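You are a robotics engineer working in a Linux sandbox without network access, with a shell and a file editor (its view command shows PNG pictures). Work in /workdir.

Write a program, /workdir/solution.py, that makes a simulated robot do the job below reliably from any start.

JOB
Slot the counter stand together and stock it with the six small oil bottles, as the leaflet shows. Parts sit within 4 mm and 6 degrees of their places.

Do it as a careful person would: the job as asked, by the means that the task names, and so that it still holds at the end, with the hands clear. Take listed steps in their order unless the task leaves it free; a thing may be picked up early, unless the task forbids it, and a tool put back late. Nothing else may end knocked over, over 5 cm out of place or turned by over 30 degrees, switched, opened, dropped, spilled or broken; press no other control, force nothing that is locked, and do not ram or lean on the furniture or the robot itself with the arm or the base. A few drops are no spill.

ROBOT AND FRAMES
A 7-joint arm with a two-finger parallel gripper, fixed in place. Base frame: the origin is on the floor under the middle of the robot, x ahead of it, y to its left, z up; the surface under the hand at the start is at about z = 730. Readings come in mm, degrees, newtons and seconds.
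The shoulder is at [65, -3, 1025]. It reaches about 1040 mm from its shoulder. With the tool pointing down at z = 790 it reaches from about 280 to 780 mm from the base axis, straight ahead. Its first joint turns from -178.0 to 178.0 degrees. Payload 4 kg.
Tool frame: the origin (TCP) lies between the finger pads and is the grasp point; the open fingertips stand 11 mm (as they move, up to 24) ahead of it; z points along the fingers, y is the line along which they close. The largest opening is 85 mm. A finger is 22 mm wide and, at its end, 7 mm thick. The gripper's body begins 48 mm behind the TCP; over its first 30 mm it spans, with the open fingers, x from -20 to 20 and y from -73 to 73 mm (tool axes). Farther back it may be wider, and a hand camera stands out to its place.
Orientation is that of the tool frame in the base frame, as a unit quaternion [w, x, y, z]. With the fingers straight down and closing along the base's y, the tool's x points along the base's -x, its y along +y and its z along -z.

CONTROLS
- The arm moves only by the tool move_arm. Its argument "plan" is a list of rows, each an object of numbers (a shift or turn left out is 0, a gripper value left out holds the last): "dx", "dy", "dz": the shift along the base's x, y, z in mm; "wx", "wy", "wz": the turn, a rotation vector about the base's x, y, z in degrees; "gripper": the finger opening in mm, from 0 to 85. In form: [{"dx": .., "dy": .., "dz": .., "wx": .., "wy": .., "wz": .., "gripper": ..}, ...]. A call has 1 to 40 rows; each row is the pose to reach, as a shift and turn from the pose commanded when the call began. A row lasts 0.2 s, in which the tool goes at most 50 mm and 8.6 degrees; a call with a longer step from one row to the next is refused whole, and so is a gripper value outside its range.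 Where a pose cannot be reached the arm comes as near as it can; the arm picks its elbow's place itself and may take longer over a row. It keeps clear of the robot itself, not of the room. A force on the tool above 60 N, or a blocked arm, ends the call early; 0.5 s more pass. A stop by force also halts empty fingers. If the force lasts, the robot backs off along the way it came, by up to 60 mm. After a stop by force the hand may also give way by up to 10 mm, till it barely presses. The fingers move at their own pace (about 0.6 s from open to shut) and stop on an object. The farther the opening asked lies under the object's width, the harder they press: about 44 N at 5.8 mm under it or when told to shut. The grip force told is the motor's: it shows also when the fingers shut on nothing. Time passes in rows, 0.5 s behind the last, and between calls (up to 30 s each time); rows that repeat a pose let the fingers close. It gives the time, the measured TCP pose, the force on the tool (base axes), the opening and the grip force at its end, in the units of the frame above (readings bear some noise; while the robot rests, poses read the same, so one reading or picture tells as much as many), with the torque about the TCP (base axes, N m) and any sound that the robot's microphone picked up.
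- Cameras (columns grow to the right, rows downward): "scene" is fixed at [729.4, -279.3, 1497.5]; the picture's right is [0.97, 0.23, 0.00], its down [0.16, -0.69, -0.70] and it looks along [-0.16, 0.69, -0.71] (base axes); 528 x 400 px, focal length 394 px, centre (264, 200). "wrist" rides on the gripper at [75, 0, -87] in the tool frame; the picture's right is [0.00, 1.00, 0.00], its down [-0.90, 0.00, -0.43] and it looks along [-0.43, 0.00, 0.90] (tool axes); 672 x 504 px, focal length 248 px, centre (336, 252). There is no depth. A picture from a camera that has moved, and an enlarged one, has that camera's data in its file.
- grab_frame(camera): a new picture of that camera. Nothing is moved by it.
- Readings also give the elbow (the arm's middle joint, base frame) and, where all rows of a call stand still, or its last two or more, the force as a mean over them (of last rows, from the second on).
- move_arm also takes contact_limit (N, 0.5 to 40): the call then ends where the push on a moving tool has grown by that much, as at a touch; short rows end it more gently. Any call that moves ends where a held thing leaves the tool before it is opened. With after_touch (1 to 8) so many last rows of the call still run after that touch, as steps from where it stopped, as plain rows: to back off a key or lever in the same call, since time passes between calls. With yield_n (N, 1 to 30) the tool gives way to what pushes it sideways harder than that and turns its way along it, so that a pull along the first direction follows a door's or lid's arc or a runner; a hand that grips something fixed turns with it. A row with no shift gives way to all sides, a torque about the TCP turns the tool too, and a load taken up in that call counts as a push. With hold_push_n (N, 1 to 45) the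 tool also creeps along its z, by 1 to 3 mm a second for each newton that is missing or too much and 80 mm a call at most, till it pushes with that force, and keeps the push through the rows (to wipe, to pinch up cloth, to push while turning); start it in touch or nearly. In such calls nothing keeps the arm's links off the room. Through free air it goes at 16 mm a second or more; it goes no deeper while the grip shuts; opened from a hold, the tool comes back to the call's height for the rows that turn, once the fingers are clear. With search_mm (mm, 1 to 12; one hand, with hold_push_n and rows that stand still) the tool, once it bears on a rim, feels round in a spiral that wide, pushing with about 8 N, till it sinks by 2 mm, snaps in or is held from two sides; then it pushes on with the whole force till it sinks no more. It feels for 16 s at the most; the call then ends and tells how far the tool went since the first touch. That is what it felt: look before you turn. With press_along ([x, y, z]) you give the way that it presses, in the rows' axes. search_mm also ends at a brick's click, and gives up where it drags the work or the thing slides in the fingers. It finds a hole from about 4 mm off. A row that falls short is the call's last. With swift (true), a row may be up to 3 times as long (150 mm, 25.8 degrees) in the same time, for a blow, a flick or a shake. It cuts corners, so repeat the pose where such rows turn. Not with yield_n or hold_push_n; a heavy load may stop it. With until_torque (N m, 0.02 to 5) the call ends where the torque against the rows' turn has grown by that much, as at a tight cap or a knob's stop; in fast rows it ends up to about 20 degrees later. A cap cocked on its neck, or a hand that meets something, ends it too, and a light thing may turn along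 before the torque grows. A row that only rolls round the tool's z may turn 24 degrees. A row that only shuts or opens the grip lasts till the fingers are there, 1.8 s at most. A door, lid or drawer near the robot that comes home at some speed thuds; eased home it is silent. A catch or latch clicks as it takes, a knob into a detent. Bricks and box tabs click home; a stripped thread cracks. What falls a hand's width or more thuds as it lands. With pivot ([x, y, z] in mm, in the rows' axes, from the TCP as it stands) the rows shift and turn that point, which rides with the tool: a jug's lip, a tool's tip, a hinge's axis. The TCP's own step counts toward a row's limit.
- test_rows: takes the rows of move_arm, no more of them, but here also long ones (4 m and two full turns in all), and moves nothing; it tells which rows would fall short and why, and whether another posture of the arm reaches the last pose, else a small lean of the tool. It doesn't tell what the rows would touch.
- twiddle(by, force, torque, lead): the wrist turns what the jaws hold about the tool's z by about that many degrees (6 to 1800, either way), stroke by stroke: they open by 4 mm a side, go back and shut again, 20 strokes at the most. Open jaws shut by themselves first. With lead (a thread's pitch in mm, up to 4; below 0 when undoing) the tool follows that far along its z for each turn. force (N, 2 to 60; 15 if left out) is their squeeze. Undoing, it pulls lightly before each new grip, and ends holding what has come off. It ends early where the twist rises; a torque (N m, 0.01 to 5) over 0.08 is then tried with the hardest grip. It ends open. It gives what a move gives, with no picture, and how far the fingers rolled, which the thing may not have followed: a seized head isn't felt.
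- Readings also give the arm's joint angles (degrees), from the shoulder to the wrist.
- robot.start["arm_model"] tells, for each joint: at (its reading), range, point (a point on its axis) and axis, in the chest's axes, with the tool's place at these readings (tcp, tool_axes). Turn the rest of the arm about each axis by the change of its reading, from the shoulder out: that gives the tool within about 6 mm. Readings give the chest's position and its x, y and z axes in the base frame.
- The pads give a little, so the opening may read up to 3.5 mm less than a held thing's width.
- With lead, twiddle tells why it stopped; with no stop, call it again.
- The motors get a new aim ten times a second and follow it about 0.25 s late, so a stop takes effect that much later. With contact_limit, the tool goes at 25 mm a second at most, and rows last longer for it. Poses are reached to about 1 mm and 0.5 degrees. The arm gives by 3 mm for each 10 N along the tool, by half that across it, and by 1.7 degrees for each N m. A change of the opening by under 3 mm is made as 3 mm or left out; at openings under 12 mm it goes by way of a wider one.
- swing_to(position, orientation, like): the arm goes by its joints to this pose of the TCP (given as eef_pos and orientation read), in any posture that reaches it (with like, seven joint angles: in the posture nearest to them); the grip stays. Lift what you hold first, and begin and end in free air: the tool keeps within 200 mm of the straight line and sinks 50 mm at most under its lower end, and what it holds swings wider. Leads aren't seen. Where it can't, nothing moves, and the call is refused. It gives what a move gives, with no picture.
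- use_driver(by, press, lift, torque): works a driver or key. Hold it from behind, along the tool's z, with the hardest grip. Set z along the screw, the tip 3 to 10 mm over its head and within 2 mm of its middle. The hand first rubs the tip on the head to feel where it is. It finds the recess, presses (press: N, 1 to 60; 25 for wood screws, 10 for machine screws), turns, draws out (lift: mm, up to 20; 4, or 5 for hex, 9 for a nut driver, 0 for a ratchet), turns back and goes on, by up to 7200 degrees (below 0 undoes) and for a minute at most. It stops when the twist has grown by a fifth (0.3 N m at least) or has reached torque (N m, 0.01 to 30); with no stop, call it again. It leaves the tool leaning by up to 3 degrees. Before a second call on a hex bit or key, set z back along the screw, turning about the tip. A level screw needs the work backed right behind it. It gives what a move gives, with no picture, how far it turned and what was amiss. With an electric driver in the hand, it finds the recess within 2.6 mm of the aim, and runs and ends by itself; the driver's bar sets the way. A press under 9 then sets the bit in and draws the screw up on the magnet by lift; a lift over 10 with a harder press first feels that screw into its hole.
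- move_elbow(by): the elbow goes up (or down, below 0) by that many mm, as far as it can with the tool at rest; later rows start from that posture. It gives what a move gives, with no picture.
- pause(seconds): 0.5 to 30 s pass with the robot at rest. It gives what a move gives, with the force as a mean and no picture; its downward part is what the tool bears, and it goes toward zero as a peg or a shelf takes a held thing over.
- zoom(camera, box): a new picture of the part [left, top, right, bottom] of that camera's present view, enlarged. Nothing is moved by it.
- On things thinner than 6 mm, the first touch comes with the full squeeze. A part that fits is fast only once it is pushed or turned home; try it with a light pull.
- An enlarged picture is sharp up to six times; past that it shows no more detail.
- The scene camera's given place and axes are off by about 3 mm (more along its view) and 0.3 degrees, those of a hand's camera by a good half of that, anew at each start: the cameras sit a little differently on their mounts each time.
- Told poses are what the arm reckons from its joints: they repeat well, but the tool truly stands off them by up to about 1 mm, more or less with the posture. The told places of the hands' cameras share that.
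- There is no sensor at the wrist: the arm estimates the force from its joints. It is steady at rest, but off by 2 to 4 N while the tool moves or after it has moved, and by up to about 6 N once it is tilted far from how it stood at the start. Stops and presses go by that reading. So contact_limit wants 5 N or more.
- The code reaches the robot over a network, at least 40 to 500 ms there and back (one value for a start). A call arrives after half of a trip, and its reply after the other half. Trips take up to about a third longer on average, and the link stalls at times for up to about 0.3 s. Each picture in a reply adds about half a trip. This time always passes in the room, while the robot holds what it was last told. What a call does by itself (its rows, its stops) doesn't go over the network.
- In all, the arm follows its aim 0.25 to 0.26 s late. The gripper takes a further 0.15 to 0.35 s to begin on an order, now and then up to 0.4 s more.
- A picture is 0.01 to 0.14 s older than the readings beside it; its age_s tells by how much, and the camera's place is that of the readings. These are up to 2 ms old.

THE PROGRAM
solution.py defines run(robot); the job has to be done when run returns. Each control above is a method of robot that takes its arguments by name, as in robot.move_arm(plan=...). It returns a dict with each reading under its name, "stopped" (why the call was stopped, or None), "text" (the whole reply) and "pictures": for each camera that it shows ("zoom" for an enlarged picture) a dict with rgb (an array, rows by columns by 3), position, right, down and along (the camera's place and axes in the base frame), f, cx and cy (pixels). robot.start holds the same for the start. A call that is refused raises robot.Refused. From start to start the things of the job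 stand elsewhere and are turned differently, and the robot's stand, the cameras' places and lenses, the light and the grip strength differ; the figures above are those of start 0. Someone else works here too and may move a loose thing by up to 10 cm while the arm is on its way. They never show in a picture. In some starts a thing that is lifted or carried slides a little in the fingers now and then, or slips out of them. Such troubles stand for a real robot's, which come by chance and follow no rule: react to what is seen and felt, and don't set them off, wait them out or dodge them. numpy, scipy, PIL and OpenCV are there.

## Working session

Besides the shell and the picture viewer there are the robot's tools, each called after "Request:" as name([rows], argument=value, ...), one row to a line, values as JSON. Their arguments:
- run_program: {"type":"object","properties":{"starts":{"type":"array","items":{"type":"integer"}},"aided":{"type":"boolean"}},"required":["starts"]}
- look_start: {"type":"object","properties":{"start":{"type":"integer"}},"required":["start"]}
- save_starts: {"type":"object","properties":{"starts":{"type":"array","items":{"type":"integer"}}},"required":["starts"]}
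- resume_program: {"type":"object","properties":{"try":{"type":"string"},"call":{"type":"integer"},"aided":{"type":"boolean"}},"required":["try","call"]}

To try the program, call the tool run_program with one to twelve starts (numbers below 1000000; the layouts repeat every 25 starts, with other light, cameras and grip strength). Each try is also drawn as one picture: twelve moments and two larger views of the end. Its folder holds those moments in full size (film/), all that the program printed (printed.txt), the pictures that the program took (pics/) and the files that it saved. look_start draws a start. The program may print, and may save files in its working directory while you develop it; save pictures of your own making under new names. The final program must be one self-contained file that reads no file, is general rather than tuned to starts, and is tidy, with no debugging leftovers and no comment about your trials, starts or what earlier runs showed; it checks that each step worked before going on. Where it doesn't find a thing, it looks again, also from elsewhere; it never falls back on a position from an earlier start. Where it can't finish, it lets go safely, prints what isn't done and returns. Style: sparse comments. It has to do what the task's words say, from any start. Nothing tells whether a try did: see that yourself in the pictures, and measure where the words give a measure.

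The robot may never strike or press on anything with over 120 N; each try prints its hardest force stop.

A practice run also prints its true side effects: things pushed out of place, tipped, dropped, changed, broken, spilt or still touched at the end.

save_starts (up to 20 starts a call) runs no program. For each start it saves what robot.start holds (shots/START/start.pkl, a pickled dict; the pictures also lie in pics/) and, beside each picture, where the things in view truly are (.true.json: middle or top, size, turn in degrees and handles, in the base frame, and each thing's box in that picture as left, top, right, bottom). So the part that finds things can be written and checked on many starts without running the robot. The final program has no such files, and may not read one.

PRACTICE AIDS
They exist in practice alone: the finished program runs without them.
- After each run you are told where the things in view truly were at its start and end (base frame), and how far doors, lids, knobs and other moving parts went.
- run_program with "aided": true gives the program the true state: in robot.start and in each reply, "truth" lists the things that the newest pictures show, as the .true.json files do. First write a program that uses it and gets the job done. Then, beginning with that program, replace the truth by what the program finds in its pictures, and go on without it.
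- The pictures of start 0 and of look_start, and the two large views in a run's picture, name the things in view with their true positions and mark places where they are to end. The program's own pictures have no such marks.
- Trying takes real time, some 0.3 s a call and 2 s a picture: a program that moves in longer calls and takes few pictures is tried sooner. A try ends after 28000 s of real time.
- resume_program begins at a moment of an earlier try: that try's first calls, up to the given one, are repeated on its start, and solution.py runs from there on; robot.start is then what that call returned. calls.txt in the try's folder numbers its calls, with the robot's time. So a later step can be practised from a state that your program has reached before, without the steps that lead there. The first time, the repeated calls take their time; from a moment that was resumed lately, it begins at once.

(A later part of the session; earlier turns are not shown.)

```bash
cd /workdir && sed -n 1,420p dev/e_job.py
```

```text
# ---------------------------------------------------------------- the plan

class Seat:
    """A part's place in the stand (x along the shelves, y to the back), how deep it goes in, and how hard."""

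    def __init__(self, shape, x, y, z, depth, push, yaw=0., dodge=0.):
        self.shape, self.depth, self.push, self.dodge = shape, depth, push, dodge
        self.pose = frame(x, y, FOOT_HEIGHT - TAB + z, yaw)
        self.hover = shifted(self.pose, y=-dodge, z=depth + 14)


STEPS = [*(Seat(PANEL, x, 0, 0, TAB, 25, yaw=90) for x in (-SPAN, SPAN)),
         Seat(BRACE, 0, 39, 29, 45, 20),
         Seat(SHELF, 0, -39, 26, 38, 14, dodge=8), Seat(SHELF, 0, 39, 68, 38, 14, dodge=8),
         Seat(GREEN_RAIL, 0, 0, 86, 26, 18), Seat(YELLOW_RAIL, 0, -78, 44, 26, 18),
         *(Seat(GREEN_BOTTLE, x, 39, 74, 6, 6) for x in POCKETS),
         *(Seat(YELLOW_BOTTLE, x, -39, 32, 6, 6) for x in POCKETS),
         Seat(SIGN, 0, 78, 181, 26, 18)]
KIT = ((PANEL, RACKED), *((board, RACKED) for board in BOARDS),
       (SHELF, TABLE), (GREEN_BOTTLE, TABLE), (YELLOW_BOTTLE, TABLE))


def hold(x, tips, lean, width):
    """The tool over x, leaning toward +x, with the lowest corner of its fingers at the height `tips`."""
    a = np.radians(lean)
    return tool_at(x, 0, tips + fingertip(width) * np.cos(a) + 11 * abs(np.sin(a)), 0, lean)


def grips(shape):
    """Ways to hold a part, best first: how little each is liked, and the tool's pose in the part's frame."""
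    width = shape.thickness
    if shape is PANEL:
        ways = [(abs(lean - 26) / 8, hold(2, 55, lean, width)) for lean in (26, 34)]
    elif shape is SHELF:
        ways = [(abs(lean - 6) / 6, hold(0, 2, lean, width)) for lean in (-6, 0, 6)]
    elif shape.rounds:
        ways = [(abs(lean - 15) / 10, hold(-16 * np.sin(np.radians(lean)), 100, lean, width))
                for lean in (5, 15, 25, 33, 40, 46)]
    else:
        ways = [(abs(lean - 16) / 8 + (25 - cover) / 6, hold(-.25 * lean, max(6, shape.high[2] - cover), lean, width))
                for lean in (16, 24) for cover in (25, 18, 13)]
    return sorted(ways, key=lambda way: way[0])


def turns(shape):
    """Turns about the upright that leave a part looking the same."""
    return [frame(yaw=yaw) for yaw in range(0, 360, 15 if shape.rounds else 360 if shape is PANEL else 180)]


def settings(seat, grip, base, margin=0.):
    """The turns of a seat at which the arm reaches it with this grip, best first."""
    out = []
    for turn in turns(seat.shape):
        tools = [base @ pose @ turn @ grip for pose in (seat.pose, seat.hover)]
        spare = min(map(slack, tools))
        if spare > margin:
            askew = abs(wrap(heading(tools[0]) - yaw_of(base) - 90)) / 60 if seat.shape.rounds else 0
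            out.append((max(0, 15 - spare) / 15 + askew, turn))
    return sorted(out, key=lambda option: option[0])


def workable(base, margin):
    """Whether the arm reaches every seat of a stand at this pose."""
    return all(settings(seat, grips(seat.shape)[0][1], base, margin) for seat in STEPS if not seat.shape.rounds)


def room(tool, width, things, rises=(0, 12, 30, 60, 100)):
    """The least gap, up to 12 mm, that the hand leaves to things as it comes down to a pose."""
    near = [t for t in things if norm(t.middle()[:2] - tool[:2, 3]) < 330]
    return min((gap(body(round(width)), within_reach(shifted(tool, z=rise)), t.shape, t.pose, 12.)
                for t in near for rise in rises), default=12.)


def headroom(points, things, margin):
    """How far points have to rise to pass over the table and these things."""
    rise = TABLE + 2 * margin - points[:, 2].min()
    for thing in things:
        flat = frame(*thing.pose[:2, 3], 0, yaw_of(thing.pose))
        p = apply(inv(flat), points)
        for box in thing.shape.boxes:
            c = apply(inv(flat) @ thing.pose, corners(box))
            over = np.all((p[:, :2] > c[:, :2].min(0) - margin) & (p[:, :2] < c[:, :2].max(0) + margin), axis=1)
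            if over.any():
                rise = max(rise, c[:, 2].max() + margin - p[over, 2].min())
    return rise


# ---------------------------------------------------------------- the job

class Job:
    def __init__(self, robot):
        self.robot, self.arm = robot, Arm(robot)
        self.wide = robot.start['pictures']['wrist']
        self.wood = table_tint(self.wide['rgb'])
        self.lens = np.eye(4)
        self.base, self.loose, self.racks = None, [], []
        self.done = {}
        self.held = self.grip = self.origin = None

    # ---- what is where

    def built(self, but=None):
        return [Thing(seat.shape, self.base @ pose) for seat, pose in self.done.items() if seat is not but]

    def surroundings(self, but=None):
        stand = [] if self.base is None else [Thing(FOOT, self.base)] + self.built(but)
        return [thing for thing in self.loose + self.racks if thing is not but] + stand

    def screens(self, but=None):
        """What may hide a part from the camera."""
        return [t for t in self.surroundings(but) if t.shape not in (FOOT, RACK)]

    def target(self, seat):
        """A seat's pose in the stand, following the parts that bear it as they really stand."""
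        x, y, z = seat.pose[:3, 3]
        if seat.shape.rounds:
            bearers = [(s, (x, y, z)) for s in self.done if s.shape is SHELF and s.pose[1, 3] == y]
        else:
            bearers = [(s, (s.pose[0, 3], y, z + 15)) for s in self.done if s.shape is PANEL]
        if seat.shape is PANEL or not bearers:
            return seat.pose
        moves = np.array([apply(self.done[s] @ inv(s.pose), p) - p for s, p in bearers])
        log('  bearers', *moves)  #dbg
        skew = np.degrees((moves[-1, 1] - moves[0, 1]) / (2 * SPAN))
        return shifted(seat.pose, *moves.mean(0)[:2]) @ frame(yaw=skew)

    # ---- looking

    def picture(self, around=None):
        """A wrist picture, enlarged around some points if these are given."""
        self.arm.rest()
        if around is None:
            picture = self.robot.grab_frame(camera='wrist')['pictures']['wrist']
        else:
            size = np.array(self.wide['rgb'].shape[1::-1])
            q = apply(inv(self.arm.pose @ MOUNT @ self.lens), around)
            pixels = q[:, :2] / np.maximum(q[:, 2:], 1) * self.wide['f'] + (self.wide['cx'], self.wide['cy'])
            low, high = (pixels.min(0) - 14).clip(0, size), (pixels.max(0) + 14).clip(0, size)
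            span = np.ceil(np.clip(((high - low) / size).max(), .25, 1) * 168) / 168 * size
            corner = np.round((low + high - span) / 2).clip(0, size - span)
            box = [int(round(v)) for v in (*corner, *(corner + span))]
            picture = self.robot.zoom(camera='wrist', box=box)['pictures']['zoom']
        view = View(picture, self.wood)
        self.arm.adopt(view.told @ inv(MOUNT))
        view.pose = view.told @ self.lens
        view.hand = [Thing(body(round(self.arm.width), False), self.arm.pose)]
        keep(self, view)  #dbg
        return view

    def tour(self, stations, around=None):
        views = []
        for pose in stations:
            self.travel(within_reach(pose))
            views.append(self.picture(around))
        return views

    def detect(self, views, shape, z, around, count=1, least=1.):
        """Find up to `count` of a part that stands at height z, where nothing else is known to be."""
        earlier = [t.pose for t in self.loose if t.shape is shape]
        self.loose = [t for t in self.loose if t.shape is not shape]
        search = Search(views, shape, self.screens())
        guesses = earlier + search.guesses(frame(z=z), around, 600, count + 5)
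        weighed = [search.weigh(guess, (10, 10, 0, 0, 0, 0 if shape.rounds else 4)) for guess in guesses]
        taken, found = [t for t in self.surroundings() if t.shape is not RACK], []
        for merit, pose in sorted(weighed, key=lambda w: -w[0]):
            thing = Thing(shape, pose)
            if not any(map(thing.overlaps, found)):  #dbg
                log('  found' if len(found) < count and merit > least else '    weak', shape.name, round(merit, 2), pose[:2, 3], round(yaw_of(pose)), off(self, shape, pose), any(map(thing.overlaps, taken)) * 'overlaps') if merit > .7 else 0  #dbg
            if len(found) < count and merit > least and not any(map(thing.overlaps, taken + found)):
                found.append(thing)
        return found

    def calibrate(self):
        """Find how the camera really sits on the hand, from views of the foot."""
        radius, angle = min(norm(self.base[:2, 3] - SHOULDER[:2]), 620), bearing(self.base)
        views = self.tour([station(radius + lean, angle, 1005, turn, lean)
                           for turn, lean in ((135, 0), (45, 0), (0, 25), (-45, 0), (-135, 0))],
                          Thing(FOOT, self.base).points())
        screens = self.screens()
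        start, x = fit(views, FOOT, self.base, (10, 10, 0, 0, 0, 3), screens)[0], np.zeros(9)

        def foot(x):
            return start @ frame(x[6], x[7], 0, x[8])

        def misses(x):
            return np.concatenate([(e.offsets(foot(x), e.view.told @ twist(x[:6])) - offset) * merit
                                   for e, offset, merit in found] + [x[:6] * (.3, .3, .3, 3, 3, 3)])

        for gate in (6, 4, 2, 1, .8):
            sets = [Edges(view, FOOT, foot(x), gate, screens) for view in views]
            found = [(e, *e.match(foot(x), gate)) for e in sets if e.count]
            x = least_squares(misses, x, loss='soft_l1', f_scale=.5).x
            for view in views:
                view.pose = view.told @ twist(x[:6])
        support = fit(views, FOOT, foot(x), (1, 1, 0, 0, 0, .3), screens)[1]
        log('lens', x, support)  #dbg
        if support > .55:
            self.lens, self.base = twist(x[:6]), foot(x)
        return support > .55

    def find_foot(self):
        scene = self.robot.start['pictures']['scene']
        eye, along = np.array(scene['position']), np.array(scene['along'])
        angle = bearing(frame(*(eye + along * (TABLE - eye[2]) / along[2])))
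        for shift in (0, -40, 40, 0):
            self.base = None
            views = self.tour([station(560, angle + shift + a, 1090, lean=15) for a in (20, -20)])
            self.wood = table_tint(np.vstack([view.rgb for view in views]))
            for foot in self.detect(views, FOOT, TABLE, station(560, angle + shift, 0)[:2, 3], least=.8):
                self.base = foot.pose
                if self.calibrate():
                    if abs(wrap(yaw_of(self.base) + 90 - bearing(self.base))) > 90:
                        self.base = self.base @ frame(yaw=180)
                    return
        raise Trouble('the foot was not found')

    def take_stock(self):
        """Find the stand again, and all the parts that are not yet in it."""
        angle, views = bearing(self.base), []
        for least, fan in ((1.2, [(560, -34, 15), (700, -20, 32), (560, 0, 15), (700, 20, 32), (560, 34, 15)]),
                           (1., [(620, 50, 25), (420, 22, 10), (420, -22, 10), (620, -50, 25)])):
            views += self.tour([station(r, angle + a, 1090, lean=lean) for r, a, lean in fan])
            if not self.sight_foot(views, 8):
                self.find_stand(views)
            wanted = [s.shape for s in STEPS if s not in self.done]
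            for shape, z in KIT:
                if shape in wanted:
                    found = self.detect(views, shape, z, self.base[:2, 3], wanted.count(shape), least)
                    self.loose += found
            if len(self.loose) == len(wanted):
                break
        log('stock', len(wanted) - len(self.loose), 'missing')  #dbg
        for board in (t for t in self.loose if t.shape in BOARDS):
            under = Thing(RACK, shifted(board.pose, z=TABLE - RACKED))
            if all(np.any(np.abs(inv(rack.pose) @ under.pose)[[0, 1, 1], [3, 3, 0]] > (8, 55, .1)) for rack in self.racks):
                self.racks = [rack for rack in self.racks if norm(rack.pose[:2, 3] - under.pose[:2, 3]) > 170] + [under]

    def find_stand(self, views):
        """Search for a stand that has been moved."""
        before = self.base
        for self.base in Search(views, FOOT, []).guesses(frame(z=TABLE), before[:2, 3], 200, 6):
            if abs(wrap(yaw_of(self.base) - yaw_of(before))) > 90:
                self.base = self.base @ frame(yaw=180)
            if self.sight_foot(views, 12):
                return
        self.base = before
        raise Trouble('the stand was not found again')

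    def close_up(self, thing):
        """Enlarged pictures of a part that is between the fingers."""
        shape, camera = thing.shape, self.arm.pose @ MOUNT
        points = apply(thing.pose, shape.points)
        seen = apply(inv(camera), points)
        rows = seen[:, 1] / seen[:, 2]
        shown = ~hidden(points, camera[:3, 3], thing.pose, shape.boxes, -1.3) & (seen[:, 2] > 0) & (rows > -1) & (rows < .3)
        middle = (rows[shown].min() + rows[shown].max()) / 2
        halves = [shown] if shape.rounds else [shown & (rows < middle), shown & (rows >= middle)]
        return [self.picture(points[half]) for half in halves]

    def sight(self, thing, views, spread):
        """Correct a loose part's pose from pictures; tells whether they show it."""
        shape = thing.shape
        pose, support = fit(views, shape, thing.pose, (spread, spread, 0, 0, 0, 0 if shape.rounds else spread / 2.5),
                            self.screens(thing))
        log('  sight', untwist(inv(thing.pose) @ pose), round(support, 2), off(self, shape, pose))  #dbg
        for v in views: mark(v, shape, pose, self.screens(thing))  #dbg
        if support > .6:
            thing.pose = pose
        return support > .6

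    def sight_foot(self, views, spread):
        base, support = fit(views, FOOT, self.base, (spread, spread, 0, 0, 0, spread / 3), self.screens())
        log('  foot', untwist(inv(self.base) @ base), round(support, 2))  #dbg
        if support > .5:
            self.base = base
        return support > .5

    def sight_stand(self):
        """Correct the stand's pose from a look past the held part."""
        whole = Shape.joined([(FOOT, np.eye(4))] + [(s.shape, T) for s, T in self.done.items() if not s.shape.rounds])
        screens = [Thing(self.held, self.arm.pose @ self.grip)] + [t for t in self.screens() if t.shape.rounds]
        view = self.picture()
        base, support = fit([view], whole, self.base, (5, 5, 0, 0, 0, 1.5), screens)
        log('  stand', untwist(inv(self.base) @ base), round(support, 2))  #dbg
        mark(view, whole, base, screens)  #dbg
        if support < .5:
            raise Trouble('the stand is not where it was')
        self.base = base

    def inspect(self, sides=(0,)):
        """Look at the stand from the front and measure where its parts sit; gives the seats that look empty."""
        stations = []
        for x in sides:
            options = [self.base @ tool_at(x, -back, z, 90, lean)
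                       for back, z, lean in ((160, 290, 38), (110, 310, 28), (50, 340, 18), (20, 340, 8))]
            stations.append(max(options, key=lambda tool: min(slack(tool), 10)))
        views = self.tour(stations, np.vstack([t.points() for t in [Thing(FOOT, self.base)] + self.built()]))
        if not self.sight_foot(views, 6) and not self.sight_foot(views, 20):
            raise Trouble('the stand is not where it was')
        empty = []
        for seat in self.done:
            shape = seat.shape
            spread = ((1, 1.5, 5, 6, 1.5, .5) if shape is PANEL else (2, 1.5, 6, 2, 2, .5) if shape is SHELF else
                      (2, 2, 6, 3, 3, 0) if shape.rounds else (3, 1, 6, 1.5, 2, .3))
            pose, support = fit(views, shape, self.base @ self.target(seat), spread, self.screens(seat), (0, 0, 6))
            log('  sits', shape.name, untwist(inv(self.base @ seat.pose) @ pose), round(support, 2), off(self, shape, self.base @ seat.pose))  #dbg
            mark(views[0], shape, pose, self.screens(seat))  #dbg
            if support > .4:
                self.done[seat] = inv(self.base) @ pose
            else:
                empty.append(seat)
        return empty

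    def sight_held(self):
        """See where the part sits in the fingers: it may have slid down and tipped."""
        shape, arm = self.held, self.arm
        views = self.close_up(Thing(shape, arm.pose @ self.grip))
        part, pivot = arm.pose @ self.grip, apply(inv(self.grip), (0, 0, 12))
        log('  in hand wide', untwist(inv(part @ frame(*pivot)) @ fit(views, shape, part, (8, 1.5, 8, 1, 6, 0 if shape.rounds else 1), pivot=pivot)[0] @ frame(*pivot)), off(self, shape, part))  #dbg
        spread = ((0, 1.5, 9, 0, 0, 1) if shape in BOARDS else (.3, 1.5, 9, 1, 3, 0) if shape.rounds else
                  (2, 1.5, 9, 1, 6, 1))
        pose, support = fit(views, shape, part, spread, pivot=pivot)
        log('  in hand', untwist(inv(part @ frame(*pivot)) @ pose @ frame(*pivot)), round(support, 2))  #dbg
        for v in views: mark(v, shape, pose)  #dbg
        if support < .5:
            raise Trouble(f'the {shape.name} is not seen in the fingers')
        self.grip = inv(arm.pose) @ pose

    # ---- moving

    def travel(self, goal):
        """Up, across and down: with an empty hand above everything, with a part no higher than need be."""
        arm, points = self.arm, body(round(self.arm.width)).wire
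        line = [arm.aim] + path(arm.aim, goal, 25)
        if self.held:
            points = np.vstack([points, apply(self.grip, self.held.wire)])
            things = self.surroundings()
            rises = [headroom(apply(T, points), things, 16) for T in line]
        else:
            rises = [OVERHEAD - apply(T, points)[:, 2].min() for T in line]
        rises = ndimage.maximum_filter1d(rises, 3)
        z = np.array([T[2, 3] for T in line]) + rises
        z = np.minimum(np.maximum.accumulate(z), np.maximum.accumulate(z[::-1])[::-1])
        z[0], z[-1] = max(z[0], arm.aim[2, 3]), max(z[-1], goal[2, 3])
        k = np.arange(len(z))
        z = (z - 25. * np.abs(k - k[:, None])).max(1)
        line = [shifted(T, z=height - T[2, 3]) for T, height in zip(line, z)]
        arm.run(path(arm.aim, line[0], 25) + line[1:] + path(line[-1], goal, 25))

    def straighten(self):
        """Rise, and take the posture with the elbow up."""
        arm = self.arm
        arm.go(shifted(arm.aim, z=max(0., 1090 - arm.aim[2, 3])))
        arm.fingers(30)
        arm.swing(station(np.clip(norm(arm.aim[:2, 3] - SHOULDER[:2]), 400, 520), bearing(arm.aim), 1090))

    def choose_turn(self, seat, grip):
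        best = None
        for cost, turn in settings(seat, grip, self.base):
            if best and cost > best[0]:
                break
            free = room(self.base @ seat.pose @ turn @ grip, seat.shape.opening, self.surroundings())
            if free > 1.5 and (not best or cost + (12 - free) / 5 < best[0]):
                best = cost + (12 - free) / 5, turn
        return best

    def choose_grip(self, thing, seat):
        """The grip that suits both the part where it is and its seat; the part's frame is turned to match."""
        options = []
        for (cost, grip), turn in itertools.product(grips(thing.shape), turns(thing.shape)):
            tool = thing.pose @ turn @ grip
            spare = min(slack(tool), slack(shifted(tool, z=25)))
            if spare > 0:
                cost += max(0, 20 - spare) / 10 + abs(roll(tool)) / 120
                options.append((cost, grip, thing.pose @ turn))
        best = None
        for cost, grip, pose in sorted(options, key=lambda option: option[0]):
            if best and cost > best[0]:
                break
            free = room(pose @ grip, thing.shape.opening, self.surroundings(thing))
            turn = free > 1.5 and self.choose_turn(seat, grip)
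            if turn and (not best or cost + (12 - free) / 5 + turn[0] < best[0]):
                best = cost + (12 - free) / 5 + turn[0], grip, pose
        if not best:
            raise Trouble(f'no way to hold the {thing.shape.name}')
        thing.pose = best[2]
        return best[1]

    def draw_near(self):
        """Pull the foot toward the robot by its far edge, if the back of the stand would be out of reach."""
        arm = self.arm
        for _ in range(3):
            if workable(self.base, 3):
                return
            options = []
            for (side, half), drift in itertools.product(((90, 95), (270, 95), (0, 125), (180, 125)), (0, -.2, .2)):
                rim = self.base @ frame(yaw=side) @ frame(half)
                for length in range(10, 200, 8):
                    pull = rim[:3, :3] @ (-length, drift * length, 0)
                    if workable(shifted(self.base, *pull), 8):
                        free = min(gap(FOOT, shifted(self.base, *(pull * t)), thing.shape, thing.pose, 10.)
                                   for thing in self.loose + self.racks for t in (.3, .6, 1))
                        options.append((length + 20 * abs(drift) + 5 * (10 - free) + 999 * (free < 2), rim, pull))
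                        break
            if not options:
                raise Trouble('the stand is out of reach')
            cost, rim, pull = min(options, key=lambda option: option[0])
            log('pull', cost, pull)  #dbg
            tool = max((rim @ tool_at(24, 0, 21, 0, lean) for lean in (20, 28, 36, 44)), key=lambda T: min(slack(T), 15))
            arm.fingers(85)
            self.travel(shifted(tool, z=50))
            if self.sight_foot([self.picture()], 6) and not arm.feel(tool, 5):
                arm.feel(shifted(tool, *(pull - 14 * rim[:3, 0])), 5, 25)
                arm.go(shifted(arm.aim, *(10 * rim[:3, 0])), 5)
                self.base = shifted(self.base, *pull)
            self.inspect()

    def pick(self, thing, grip):
```

```bash
cd /workdir && sed -n 421,900p dev/e_job.py; cat dev/z_dbg.py; cat dev/lg.sh; cat dev/build.py
```

```text
        shape, arm = thing.shape, self.arm
        log('pick', shape.name, grip[:3, 3], 'lean', round(np.degrees(np.arccos(-grip[2, 2]))))  #dbg
        arm.fingers(shape.opening)
        self.travel(within_reach(shifted(thing.pose @ grip, z=shape.approach)))
        if not self.sight(thing, [self.picture(thing.points())], 8):
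            raise Trouble(f'the {shape.name} is not where it was')
        arm.go(shifted(thing.pose @ grip, z=shape.approach - 6))
        if arm.feel(thing.pose @ grip, 4, 6) or not self.sight(thing, self.close_up(thing), 3):
            raise Trouble(f'the {shape.name} did not come between the fingers')
        if norm(untwist(inv(thing.pose @ grip) @ arm.pose)) > 1.5:
            arm.go(thing.pose @ grip, 2)
        arm.fingers(0)
        log('  width', arm.width, arm.force, arm.reply['grasp_force'])  #dbg
        if not -3.8 < arm.width - shape.thickness < 2:
            arm.fingers(shape.opening)
            raise Trouble(f'the {shape.name} was not gripped')
        self.loose.remove(thing)
        self.held, self.grip, self.origin = shape, inv(arm.pose) @ thing.pose, thing.pose
        arm.go(shifted(arm.aim, z=24), 6)

    def release(self):
        arm, shape = self.arm, self.held
        arm.fingers(shape.opening)
        self.held = None
        arm.go(shifted(arm.aim, z=36), 9)

    def insert(self, seat):
        """Set the held part into its seat and push; tells how far above its place it stays."""
        arm, shape = self.arm, self.held
        turn = self.choose_turn(seat, inv(self.grip))[1]
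        target = self.target(seat)

        def tool(x=0., y=0., z=0.):
            return self.base @ shifted(target, x, y, z) @ turn @ inv(self.grip)

        def offset():
            return (inv(self.base) @ arm.pose @ self.grip)[:3, 3] - target[:3, 3]

        def push(x, y, force):
            arm.feel(tool(x, y, -4 - GIVE * force), 2.5, force)
            log('  pushed', round(x, 1), round(y, 1), force, untwist(inv(self.base @ target @ turn) @ arm.pose @ self.grip), arm.force, arm.reply['torque'])  #dbg
            return offset()[2]

        self.travel(tool(y=-seat.dodge, z=seat.depth + 12))
        entered, jiggles = False, 0
        for k, (x, y) in enumerate(((0, 0), (1.2, .7), (-1.2, -.7), (0, 0), (2.4, -.7), (-2.4, .7), (0, 0))):
            if entered:
                y, jiggles = 0, jiggles + 1
                arm.feel(tool(x, y, offset()[2] + 4), 1.5, 12)
            else:
                if k:
                    arm.go(tool(y=-seat.dodge, z=seat.depth + 12), 8)
                self.sight_held()
                self.sight_stand()
                arm.go(tool(x, y, seat.depth + 5), 5)
            force = seat.push * (1.5 if shape is PANEL and k > 1 else 1)
            height = push(x, y, force)
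            if 1.2 < height < 5 and not shape.rounds:
                height = push(*offset()[:2], min(1.3 * force, 40))
            entered = height < seat.depth - 4 and not shape.rounds
            if height < 2.5 or shape in BOARDS and jiggles == 2:
                break
        if height < -3.5 or height > 2.5 and not (shape in BOARDS and entered):
            raise Trouble(f'the {shape.name} does not go in')
        self.done[seat] = shifted(target, *offset())
        return height

    def press(self, seat):
        """Press a board home with the fingertips, over one notch after the other."""
        arm, target = self.arm, self.target(seat)
        arm.fingers(0)
        heights = []
        for x in (-75, 75, -75, 75, -75):
            spot = self.base @ shifted(target, x, 0, seat.shape.high[2])
            options = []
            for side, lean in itertools.product(range(0, 360, 30), (0, 10, 20, 30)):
                a = np.radians(lean)
                tool = spot @ frame(yaw=side) @ hold(11 * np.cos(a) * (lean > 0) - fingertip(0) * np.sin(a), 0, lean, 0)
                if min(slack(tool), slack(shifted(tool, z=30))) > 5:
                    options.append((lean / 10 + abs(roll(tool)) / 90, tool))
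            tools = (tool for _, tool in sorted(options, key=lambda option: option[0]))
            tool = next((tool for tool in tools if room(tool, 0, self.surroundings(seat)) > 4), None)
            if tool is None:
                raise Trouble(f'no way to press on the {seat.shape.name}')
            self.travel(shifted(tool, z=seat.depth))
            arm.feel(shifted(tool, z=-25), 3, 30)
            heights.append(arm.pose[2, 3] - tool[2, 3])
            log('  pressed', x, heights[-1], arm.pose[:3, 3] - tool[:3, 3])  #dbg
            arm.go(shifted(arm.aim, z=15), 8)
            if len(heights) > 1 and max(heights[-2:]) < 2:
                return

    def plumb(self, seat):
        """Take a leaning panel by the top of its tall post and bring it upright."""
        arm = self.arm
        top = (self.done[seat] @ frame(78, 0, 195) - seat.pose @ frame(78, 0, 195))[0, 3]
        tools = [self.base @ seat.pose @ hold(78 - 16 * np.sin(np.radians(lean)), 184, lean, 9) for lean in (20, 30, 40, 50)]
        tool = max(tools, key=lambda tool: min(slack(tool), 15))
        leaning = shifted(tool, *(top * self.base[:3, 0]))
        arm.fingers(30)
        self.travel(shifted(leaning, z=35))
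        if not arm.feel(leaning, 5, 6):
            arm.fingers(0)
            arm.feel(tool, 1.5, 8)
            log('  plumbed', top, (inv(tool) @ arm.pose)[:3, 3], arm.force)  #dbg
            arm.fingers(30)
        arm.go(shifted(arm.aim, z=35), 9)

    def check(self, seat):
        """See that a part sits in its place, and that the panels stand upright."""
        def lean(panel):
            return abs(np.degrees(self.done[panel][0, 2]))

        for _ in range(4):
            if seat in self.inspect():
                del self.done[seat]
                raise Trouble(f'the {seat.shape.name} is not seen in its place')
            worst = max((s for s in self.done if s.shape is PANEL), key=lean)
            if lean(worst) < .7 or seat.shape.rounds or seat.shape is SIGN:
                return
            self.plumb(worst)

    def put_back(self):
        """Set the held part down where it came from."""
        arm, tool = self.arm, self.origin @ inv(self.grip)
        arm.go(shifted(arm.aim, z=30), 5)
        self.travel(shifted(tool, z=20))
        arm.feel(shifted(tool, z=-10), 2.5, 6)
        self.release()

    def fit_next(self, seat):
        things = [t for t in self.loose if t.shape is seat.shape]
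        if not things:
            raise Trouble(f'the {seat.shape.name} was not found')
        thing = min(things, key=lambda t: norm(t.pose[:3, 3] - (self.base @ seat.pose)[:3, 3]))
        self.pick(thing, self.choose_grip(thing, seat))
        height = self.insert(seat)
        self.release()
        if height > 2 and seat.shape in BOARDS:
            self.press(seat)
        self.check(seat)

    def work(self):
        self.straighten()
        self.find_foot()
        self.take_stock()
        for seat in STEPS:
            for tries_left in (3, 2, 1, 0):
                try:
                    self.draw_near()
                    self.fit_next(seat)
                    break
                except Trouble as trouble:
                    log('TROUBLE', trouble, self.held and (self.held.name, (self.arm.pose @ self.grip)[:3, 3]))  #dbg
                    if isinstance(trouble, Slipped):
                        self.held = None
                        self.arm.fingers(60)
                        tell(self)  #dbg
                    if self.held:
                        self.put_back()
                    if not tries_left:
                        raise
                    self.straighten()
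                    self.take_stock()
                    if seat in self.done:
                        break
        self.inspect((-90, 0, 90))


def run(robot):
    robot = Spy(robot)  #dbg
    job = Job(robot)
    try:
        job.work()
    except (Trouble, robot.Refused) as trouble:
        print('Not done:', trouble)
    finally:  #dbg
        dump(job)  #dbg


import pickle, time
np.set_printoptions(precision=2, suppress=True, linewidth=200)
_LOG, _VIEWS, _MARKS, _TRUTH, _CALLS = [], [], [], [[]], []
_NAMES = {'stand foot': FOOT, 'side panel': PANEL, 'cross brace': BRACE, 'yellow price rail': YELLOW_RAIL,
          'green price rail': GREEN_RAIL, 'sign board': SIGN, 'bottle shelf': SHELF,
          'small palm oil bottle': YELLOW_BOTTLE, 'small coconut oil bottle': GREEN_BOTTLE}


def log(*a):
    _LOG.append(f'[{len(_VIEWS)}|{len(_CALLS)}] ' + ' '.join(str(x) for x in a))


def keep(job, view):
    _VIEWS.append((view, job.arm.reply.get('time'), job.held and job.held.name, job.grip, job.base, job.arm.width))


def mark(view, shape, pose, others=()):
    i = [k for k, v in enumerate(_VIEWS) if v[0] is view][0]
    e = Edges(view, shape, pose, 1, others)
    _MARKS.append((i, shape.name, pose, e.pixels))


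def truth(job, shape):
    return [(t['centre'], t['yaw'], t['tilt']) for t in _TRUTH[-1] if _NAMES.get(t['name']) is shape]


def off(job, shape, pose):
    d = [(np.array(c) - apply(pose, shape.middle), tilt) for c, yaw, tilt in truth(job, shape)]
    if not d:
        return ''
    e, tilt = min(d, key=lambda d: norm(d[0]))
    return f'err {(e @ pose[:3, :3]).round(1)} tilt {tilt}'


class Spy:
    def __init__(self, robot):
        self.robot, self.start, self.Refused = robot, robot.start, robot.Refused

    def __getattr__(self, name):
        def call(**k):
            r = getattr(self.robot, name)(**k)
            _CALLS.append(name)
            if name in ('zoom', 'grab_frame'):
                _TRUTH.append(r.get('truth') or [])
            if 'sound' in r.get('text', '') or 'heard' in r.get('text', ''):
                log('   SOUND', [l for l in r['text'].splitlines() if 'sound' in l or 'heard' in l])
            return r
        return call


def dump(job):
    open('log.txt', 'w').write('\n'.join(_LOG) + '\n')
    V = [dict(rgb=cv2.imencode('.png', v.rgb.astype(np.uint8))[1], told=v.told, pose=v.pose, f=v.f, centre=v.centre, wood=v.wood, width=w,
              time=t, held=h, grip=g, base=b) for v, t, h, g, b, w in _VIEWS]
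    pickle.dump((V, _MARKS), open('views.pkl', 'wb'))
    pickle.dump(_TRUTH[1:], open('truth.pkl', 'wb'))
    print([l[:90] for l in _LOG if 'TROUBLE' in l][:6], len(job.done), 'done')
    print('views', len(V), 'time', job.arm.reply.get('time'), 'cpu', round(time.process_time()))


def tell(job):
    job.robot.pause(seconds=2)
    r = job.robot.grab_frame(camera='scene')
    for t in r.get('truth') or []:
        if t['name'] in _NAMES and t['tilt'] > 3:
            log('   LIES', t['name'], t['centre'], t['yaw'], t['tilt'])
            print('lies', t['name'], t['centre'], t['tilt'])
#!/bin/bash
# lg.sh RUN [grep -E pattern]
for f in /workdir/runs/$1*/log.txt; do echo "== $f"; grep -v ' miss ' $f | grep -E "${2:-.}" | sed 's/  */ /g; s/\[ /[/g; s/ \]/]/g' | cut -c1-${3:-150}; done
import sys,re
D='/workdir/dev/'
s=''.join(open(D+n).read() for n in ('a_geom.py','b_shapes.py','c_vision.py','d_arm.py','e_job.py'))
if len(sys.argv)>1 and sys.argv[1]=='final':
    s=''.join(l for l in s.splitlines(True) if not l.rstrip().endswith('#dbg'))
else:
    s+=open(D+'z_dbg.py').read()
s=re.sub(r'\n{4,}','\n\n\n',s)
open('/workdir/solution.py','w').write(s)
compile(s,'solution.py','exec'); print(len(s.splitlines()),'lines')
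```

```bash
cd /workdir && python dev/build.py
```

```text
1387 lines
```

Request:
run_program(starts=[0,1,2,7], aided=true)

```text
start 0: the program ran to its end; ended at 410 s after 204 calls; force stops 0; side effects: cs high is still touched; picture: runs/016_start0/film.png
truly, at the start (base frame, mm): stand foot middle [587.0, 397.0, 740.0], turned -54.0 degrees; side panel middle [444.0, 526.0, 845.0], turned -34.0 degrees; side panel middle [686.0, 240.0, 845.0], turned -55.0 degrees; cross brace middle [410.0, 549.0, 760.0], turned 56.0 degrees; yellow price rail middle [375.0, 573.0, 756.0], turned 56.0 degrees; green price rail middle [734.0, 171.0, 756.0], turned 35.0 degrees; sign board middle [710.0, 206.0, 769.0], turned 35.0 degrees; bottle shelf middle [330.0, 312.0, 736.0], turned -54.0 degrees; small palm oil bottle middle [219.0, 440.0, 788.0], turned 34.0 degrees; small palm oil bottle middle [343.0, 675.0, 788.0], turned 120.0 degrees; small palm oil bottle middle [278.0, 570.0, 788.0], turned 38.0 degrees; bottle shelf middle [520.0, 136.0, 736.0], turned -40.0 degrees; small coconut oil bottle middle [715.0, 55.0, 788.0], turned -65.0 degrees; small coconut oil bottle middle [880.0, 211.0, 788.0], turned 133.0 degrees; small coconut oil bottle middle [614.0, 17.0, 788.0], turned -113.0 degrees; pan rest middle [98.0, 622.0, 807.0], turned -135.0 degrees
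truly, at the end (base frame, mm): stand foot middle [515.0, 350.0, 740.0], turned -54.0 degrees; side panel middle [459.0, 426.0, 842.0], turned -53.0 degrees; side panel middle [571.0, 274.0, 841.0], turned -54.0 degrees; cross brace middle [546.0, 374.0, 786.0], turned 126.0 degrees; yellow price rail middle [375.0, 573.0, 756.0], turned 56.0 degrees; green price rail middle [622.0, 262.0, 939.0], turned -11.0 degrees; sign board middle [710.0, 206.0, 769.0], turned 35.0 degrees; bottle shelf middle [483.0, 327.0, 770.0], turned 126.0 degrees; small palm oil bottle middle [219.0, 440.0, 788.0], turned 34.0 degrees; small palm oil bottle middle [343.0, 675.0, 788.0], turned 120.0 degrees; small palm oil bottle middle [278.0, 570.0, 788.0], turned 38.0 degrees; bottle shelf middle [546.0, 373.0, 812.0], turned -54.0 degrees; small coconut oil bottle middle [715.0, 55.0, 788.0], turned -65.0 degrees; small coconut oil bottle middle [880.0, 211.0, 788.0], turned 133.0 degrees; small coconut oil bottle middle [614.0, 17.0, 788.0], turned -113.0 degrees; board holder middle [710.0, 206.0, 742.0], turned -55.0 degrees
Not done: the arm was stopped: it fell short
["[57|203] TROUBLE the arm was stopped: it fell short ('green rail', array([622.99, 263.95, "] 5 done
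views 57 time 409.8 cpu 84

start 1: the program ran to its end; ended at 1194 s after 691 calls; force stops 0; side effects: none; picture: runs/016_start1/film.png
truly, at the start (base frame, mm): stand foot middle [508.0, 387.0, 740.0], turned -37.0 degrees; side panel middle [395.0, 527.0, 845.0], turned -41.0 degrees; side panel middle [611.0, 246.0, 845.0], turned -45.0 degrees; cross brace middle [364.0, 554.0, 760.0], turned 49.0 degrees; yellow price rail middle [332.0, 582.0, 756.0], turned 49.0 degrees; green price rail middle [670.0, 187.0, 756.0], turned 45.0 degrees; sign board middle [641.0, 216.0, 769.0], turned 45.0 degrees; bottle shelf middle [219.0, 414.0, 736.0], turned -44.0 degrees; small palm oil bottle middle [249.0, 728.0, 788.0], turned -92.0 degrees; small palm oil bottle middle [204.0, 584.0, 788.0], turned -141.0 degrees; small palm oil bottle middle [429.0, 725.0, 788.0], turned 40.0 degrees; bottle shelf middle [432.0, 228.0, 736.0], turned -45.0 degrees; small coconut oil bottle middle [667.0, 77.0, 788.0], turned 178.0 degrees; small coconut oil bottle middle [752.0, 141.0, 788.0], turned -125.0 degrees; small coconut oil bottle middle [811.0, 351.0, 788.0], turned 85.0 degrees; board holder middle [641.0, 216.0, 742.0], turned -45.0 degrees
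truly, at the end (base frame, mm): stand foot middle [381.0, 221.0, 740.0], turned -19.0 degrees; side panel middle [298.0, 250.0, 842.0], turned -19.0 degrees; side panel middle [477.0, 187.0, 842.0], turned -19.0 degrees; cross brace middle [396.0, 257.0, 788.0], turned -19.0 degrees; yellow price rail middle [358.0, 146.0, 797.0], turned 161.0 degrees; green price rail middle [387.0, 219.0, 839.0], turned -20.0 degrees; sign board middle [419.0, 290.0, 947.0], turned -19.0 degrees; bottle shelf middle [398.0, 256.0, 812.0], turned 161.0 degrees; small palm oil bottle middle [423.0, 164.0, 829.0], turned -142.0 degrees; small palm oil bottle middle [317.0, 204.0, 829.0], turned -145.0 degrees; small palm oil bottle middle [371.0, 183.0, 829.0], turned 50.0 degrees; bottle shelf middle [370.0, 183.0, 771.0], turned 160.0 degrees; small coconut oil bottle middle [452.0, 237.0, 870.0], turned -159.0 degrees; small coconut oil bottle middle [397.0, 255.0, 870.0], turned -31.0 degrees; small coconut oil bottle middle [345.0, 275.0, 870.0], turned 121.0 degrees; pan rest middle [63.0, 657.0, 807.0], turned -135.0 degrees
Not done: the stand was not found again
["[24|72] TROUBLE the side panel does not go in ('side panel', array([433.51, 448.05, 728.22", "[42|140] TROUBLE the side panel does not go in ('side panel', array([582.81, 333.92, 730.2", "[79|314] TROUBLE the shelf does not go in ('shelf', array([522.5 , 415.97, 800.09]))", '[151|673] TROUBLE the stand is not where it was None'] 14 done
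views 156 time 1193.8 cpu 99

start 2: the program ran to its end; ended at 1020 s after 567 calls; force stops 0; side effects: none; picture: runs/016_start2/film.png
truly, at the start (base frame, mm): stand foot middle [499.0, 319.0, 740.0], turned -55.0 degrees; side panel middle [376.0, 518.0, 845.0], turned -39.0 degrees; side panel middle [637.0, 141.0, 845.0], turned -47.0 degrees; cross brace middle [343.0, 545.0, 760.0], turned 51.0 degrees; yellow price rail middle [311.0, 571.0, 756.0], turned 51.0 degrees; green price rail middle [694.0, 79.0, 756.0], turned 43.0 degrees; sign board middle [666.0, 110.0, 769.0], turned 43.0 degrees; bottle shelf middle [288.0, 273.0, 736.0], turned -48.0 degrees; small palm oil bottle middle [214.0, 586.0, 788.0], turned -122.0 degrees; small palm oil bottle middle [171.0, 491.0, 788.0], turned 156.0 degrees; small palm oil bottle middle [242.0, 429.0, 788.0], turned -142.0 degrees; bottle shelf middle [458.0, 118.0, 736.0], turned -39.0 degrees; small coconut oil bottle middle [664.0, -16.0, 788.0], turned -39.0 degrees; small coconut oil bottle middle [573.0, -33.0, 788.0], turned -1.0 degrees; small coconut oil bottle middle [864.0, 186.0, 788.0], turned -93.0 degrees; pan rest middle [63.0, 586.0, 807.0], turned -135.0 degrees
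truly, at the end (base frame, mm): stand foot middle [334.0, 189.0, 740.0], turned -31.0 degrees; side panel middle [254.0, 235.0, 842.0], turned -30.0 degrees; side panel middle [417.0, 139.0, 842.0], turned -31.0 degrees; cross brace middle [354.0, 222.0, 786.0], turned -31.0 degrees; yellow price rail middle [295.0, 121.0, 797.0], turned -30.0 degrees; green price rail middle [336.0, 187.0, 839.0], turned -31.0 degrees; sign board middle [377.0, 253.0, 947.0], turned -31.0 degrees; bottle shelf middle [355.0, 221.0, 812.0], turned 149.0 degrees; small palm oil bottle middle [364.0, 126.0, 828.0], turned -137.0 degrees; small palm oil bottle middle [314.0, 154.0, 828.0], turned 138.0 degrees; small palm oil bottle middle [265.0, 184.0, 828.0], turned -142.0 degrees; bottle shelf middle [314.0, 154.0, 770.0], turned -31.0 degrees; small coconut oil bottle middle [404.0, 191.0, 870.0], turned 21.0 degrees; small coconut oil bottle middle [354.0, 220.0, 870.0], turned 58.0 degrees; small coconut oil bottle middle [304.0, 249.0, 870.0], turned -49.0 degrees; pan rest middle [63.0, 586.0, 807.0], turned -135.0 degrees
Not done: the stand was not found again
['[117|549] TROUBLE the stand is not where it was None'] 14 done
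views 122 time 1019.9 cpu 87

start 7: the program ran to its end; ended at 1209 s after 585 calls; force stops 0; side effects: none; picture: runs/016_start7/film.png
truly, at the start (base frame, mm): stand foot middle [558.0, 303.0, 740.0], turned -44.0 degrees; side panel middle [414.0, 405.0, 845.0], turned -51.0 degrees; side panel middle [637.0, 101.0, 845.0], turned -61.0 degrees; cross brace middle [387.0, 438.0, 760.0], turned 39.0 degrees; yellow price rail middle [360.0, 470.0, 756.0], turned 39.0 degrees; green price rail middle [677.0, 28.0, 756.0], turned 29.0 degrees; sign board middle [657.0, 65.0, 769.0], turned 29.0 degrees; bottle shelf middle [312.0, 231.0, 736.0], turned -44.0 degrees; small palm oil bottle middle [262.0, 481.0, 788.0], turned 52.0 degrees; small palm oil bottle middle [195.0, 536.0, 788.0], turned -48.0 degrees; small palm oil bottle middle [449.0, 206.0, 788.0], turned -116.0 degrees; bottle shelf middle [560.0, -86.0, 736.0], turned -48.0 degrees; small coconut oil bottle middle [780.0, 171.0, 788.0], turned 132.0 degrees; small coconut oil bottle middle [678.0, -79.0, 788.0], turned 131.0 degrees; small coconut oil bottle middle [829.0, 95.0, 788.0], turned -54.0 degrees; board holder middle [657.0, 65.0, 742.0], turned -61.0 degrees
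truly, at the end (base frame, mm): stand foot middle [417.0, 139.0, 740.0], turned -26.0 degrees; side panel middle [332.0, 179.0, 842.0], turned -25.0 degrees; side panel middle [503.0, 97.0, 841.0], turned -26.0 degrees; cross brace middle [434.0, 174.0, 786.0], turned -26.0 degrees; yellow price rail middle [383.0, 68.0, 796.0], turned 154.0 degrees; green price rail middle [417.0, 138.0, 838.0], turned -26.0 degrees; sign board middle [451.0, 208.0, 947.0], turned -26.0 degrees; bottle shelf middle [400.0, 103.0, 770.0], turned 154.0 degrees; small palm oil bottle middle [401.0, 103.0, 828.0], turned 56.0 degrees; small palm oil bottle middle [452.0, 79.0, 828.0], turned -59.0 degrees; small palm oil bottle middle [351.0, 128.0, 828.0], turned -82.0 degrees; bottle shelf middle [434.0, 173.0, 812.0], turned -26.0 degrees; small coconut oil bottle middle [383.0, 198.0, 870.0], turned -179.0 degrees; small coconut oil bottle middle [485.0, 148.0, 870.0], turned -165.0 degrees; small coconut oil bottle middle [434.0, 173.0, 870.0], turned 10.0 degrees; pan rest middle [63.0, 516.0, 807.0], turned -135.0 degrees
Not done: the stand was not found again
["[35|107] TROUBLE the side panel does not go in ('side panel', array([628.98, 241.15, 732.0", '[57|191] TROUBLE no way to press on the cross brace None', "[72|238] TROUBLE the stand is not where it was ('shelf', array([517.22, 268.53, 813.85]))", '[82|278] TROUBLE the shelf is not where it was None', '[159|567] TROUBLE the stand is not where it was None'] 14 done
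views 164 time 1208.7 cpu 284
```

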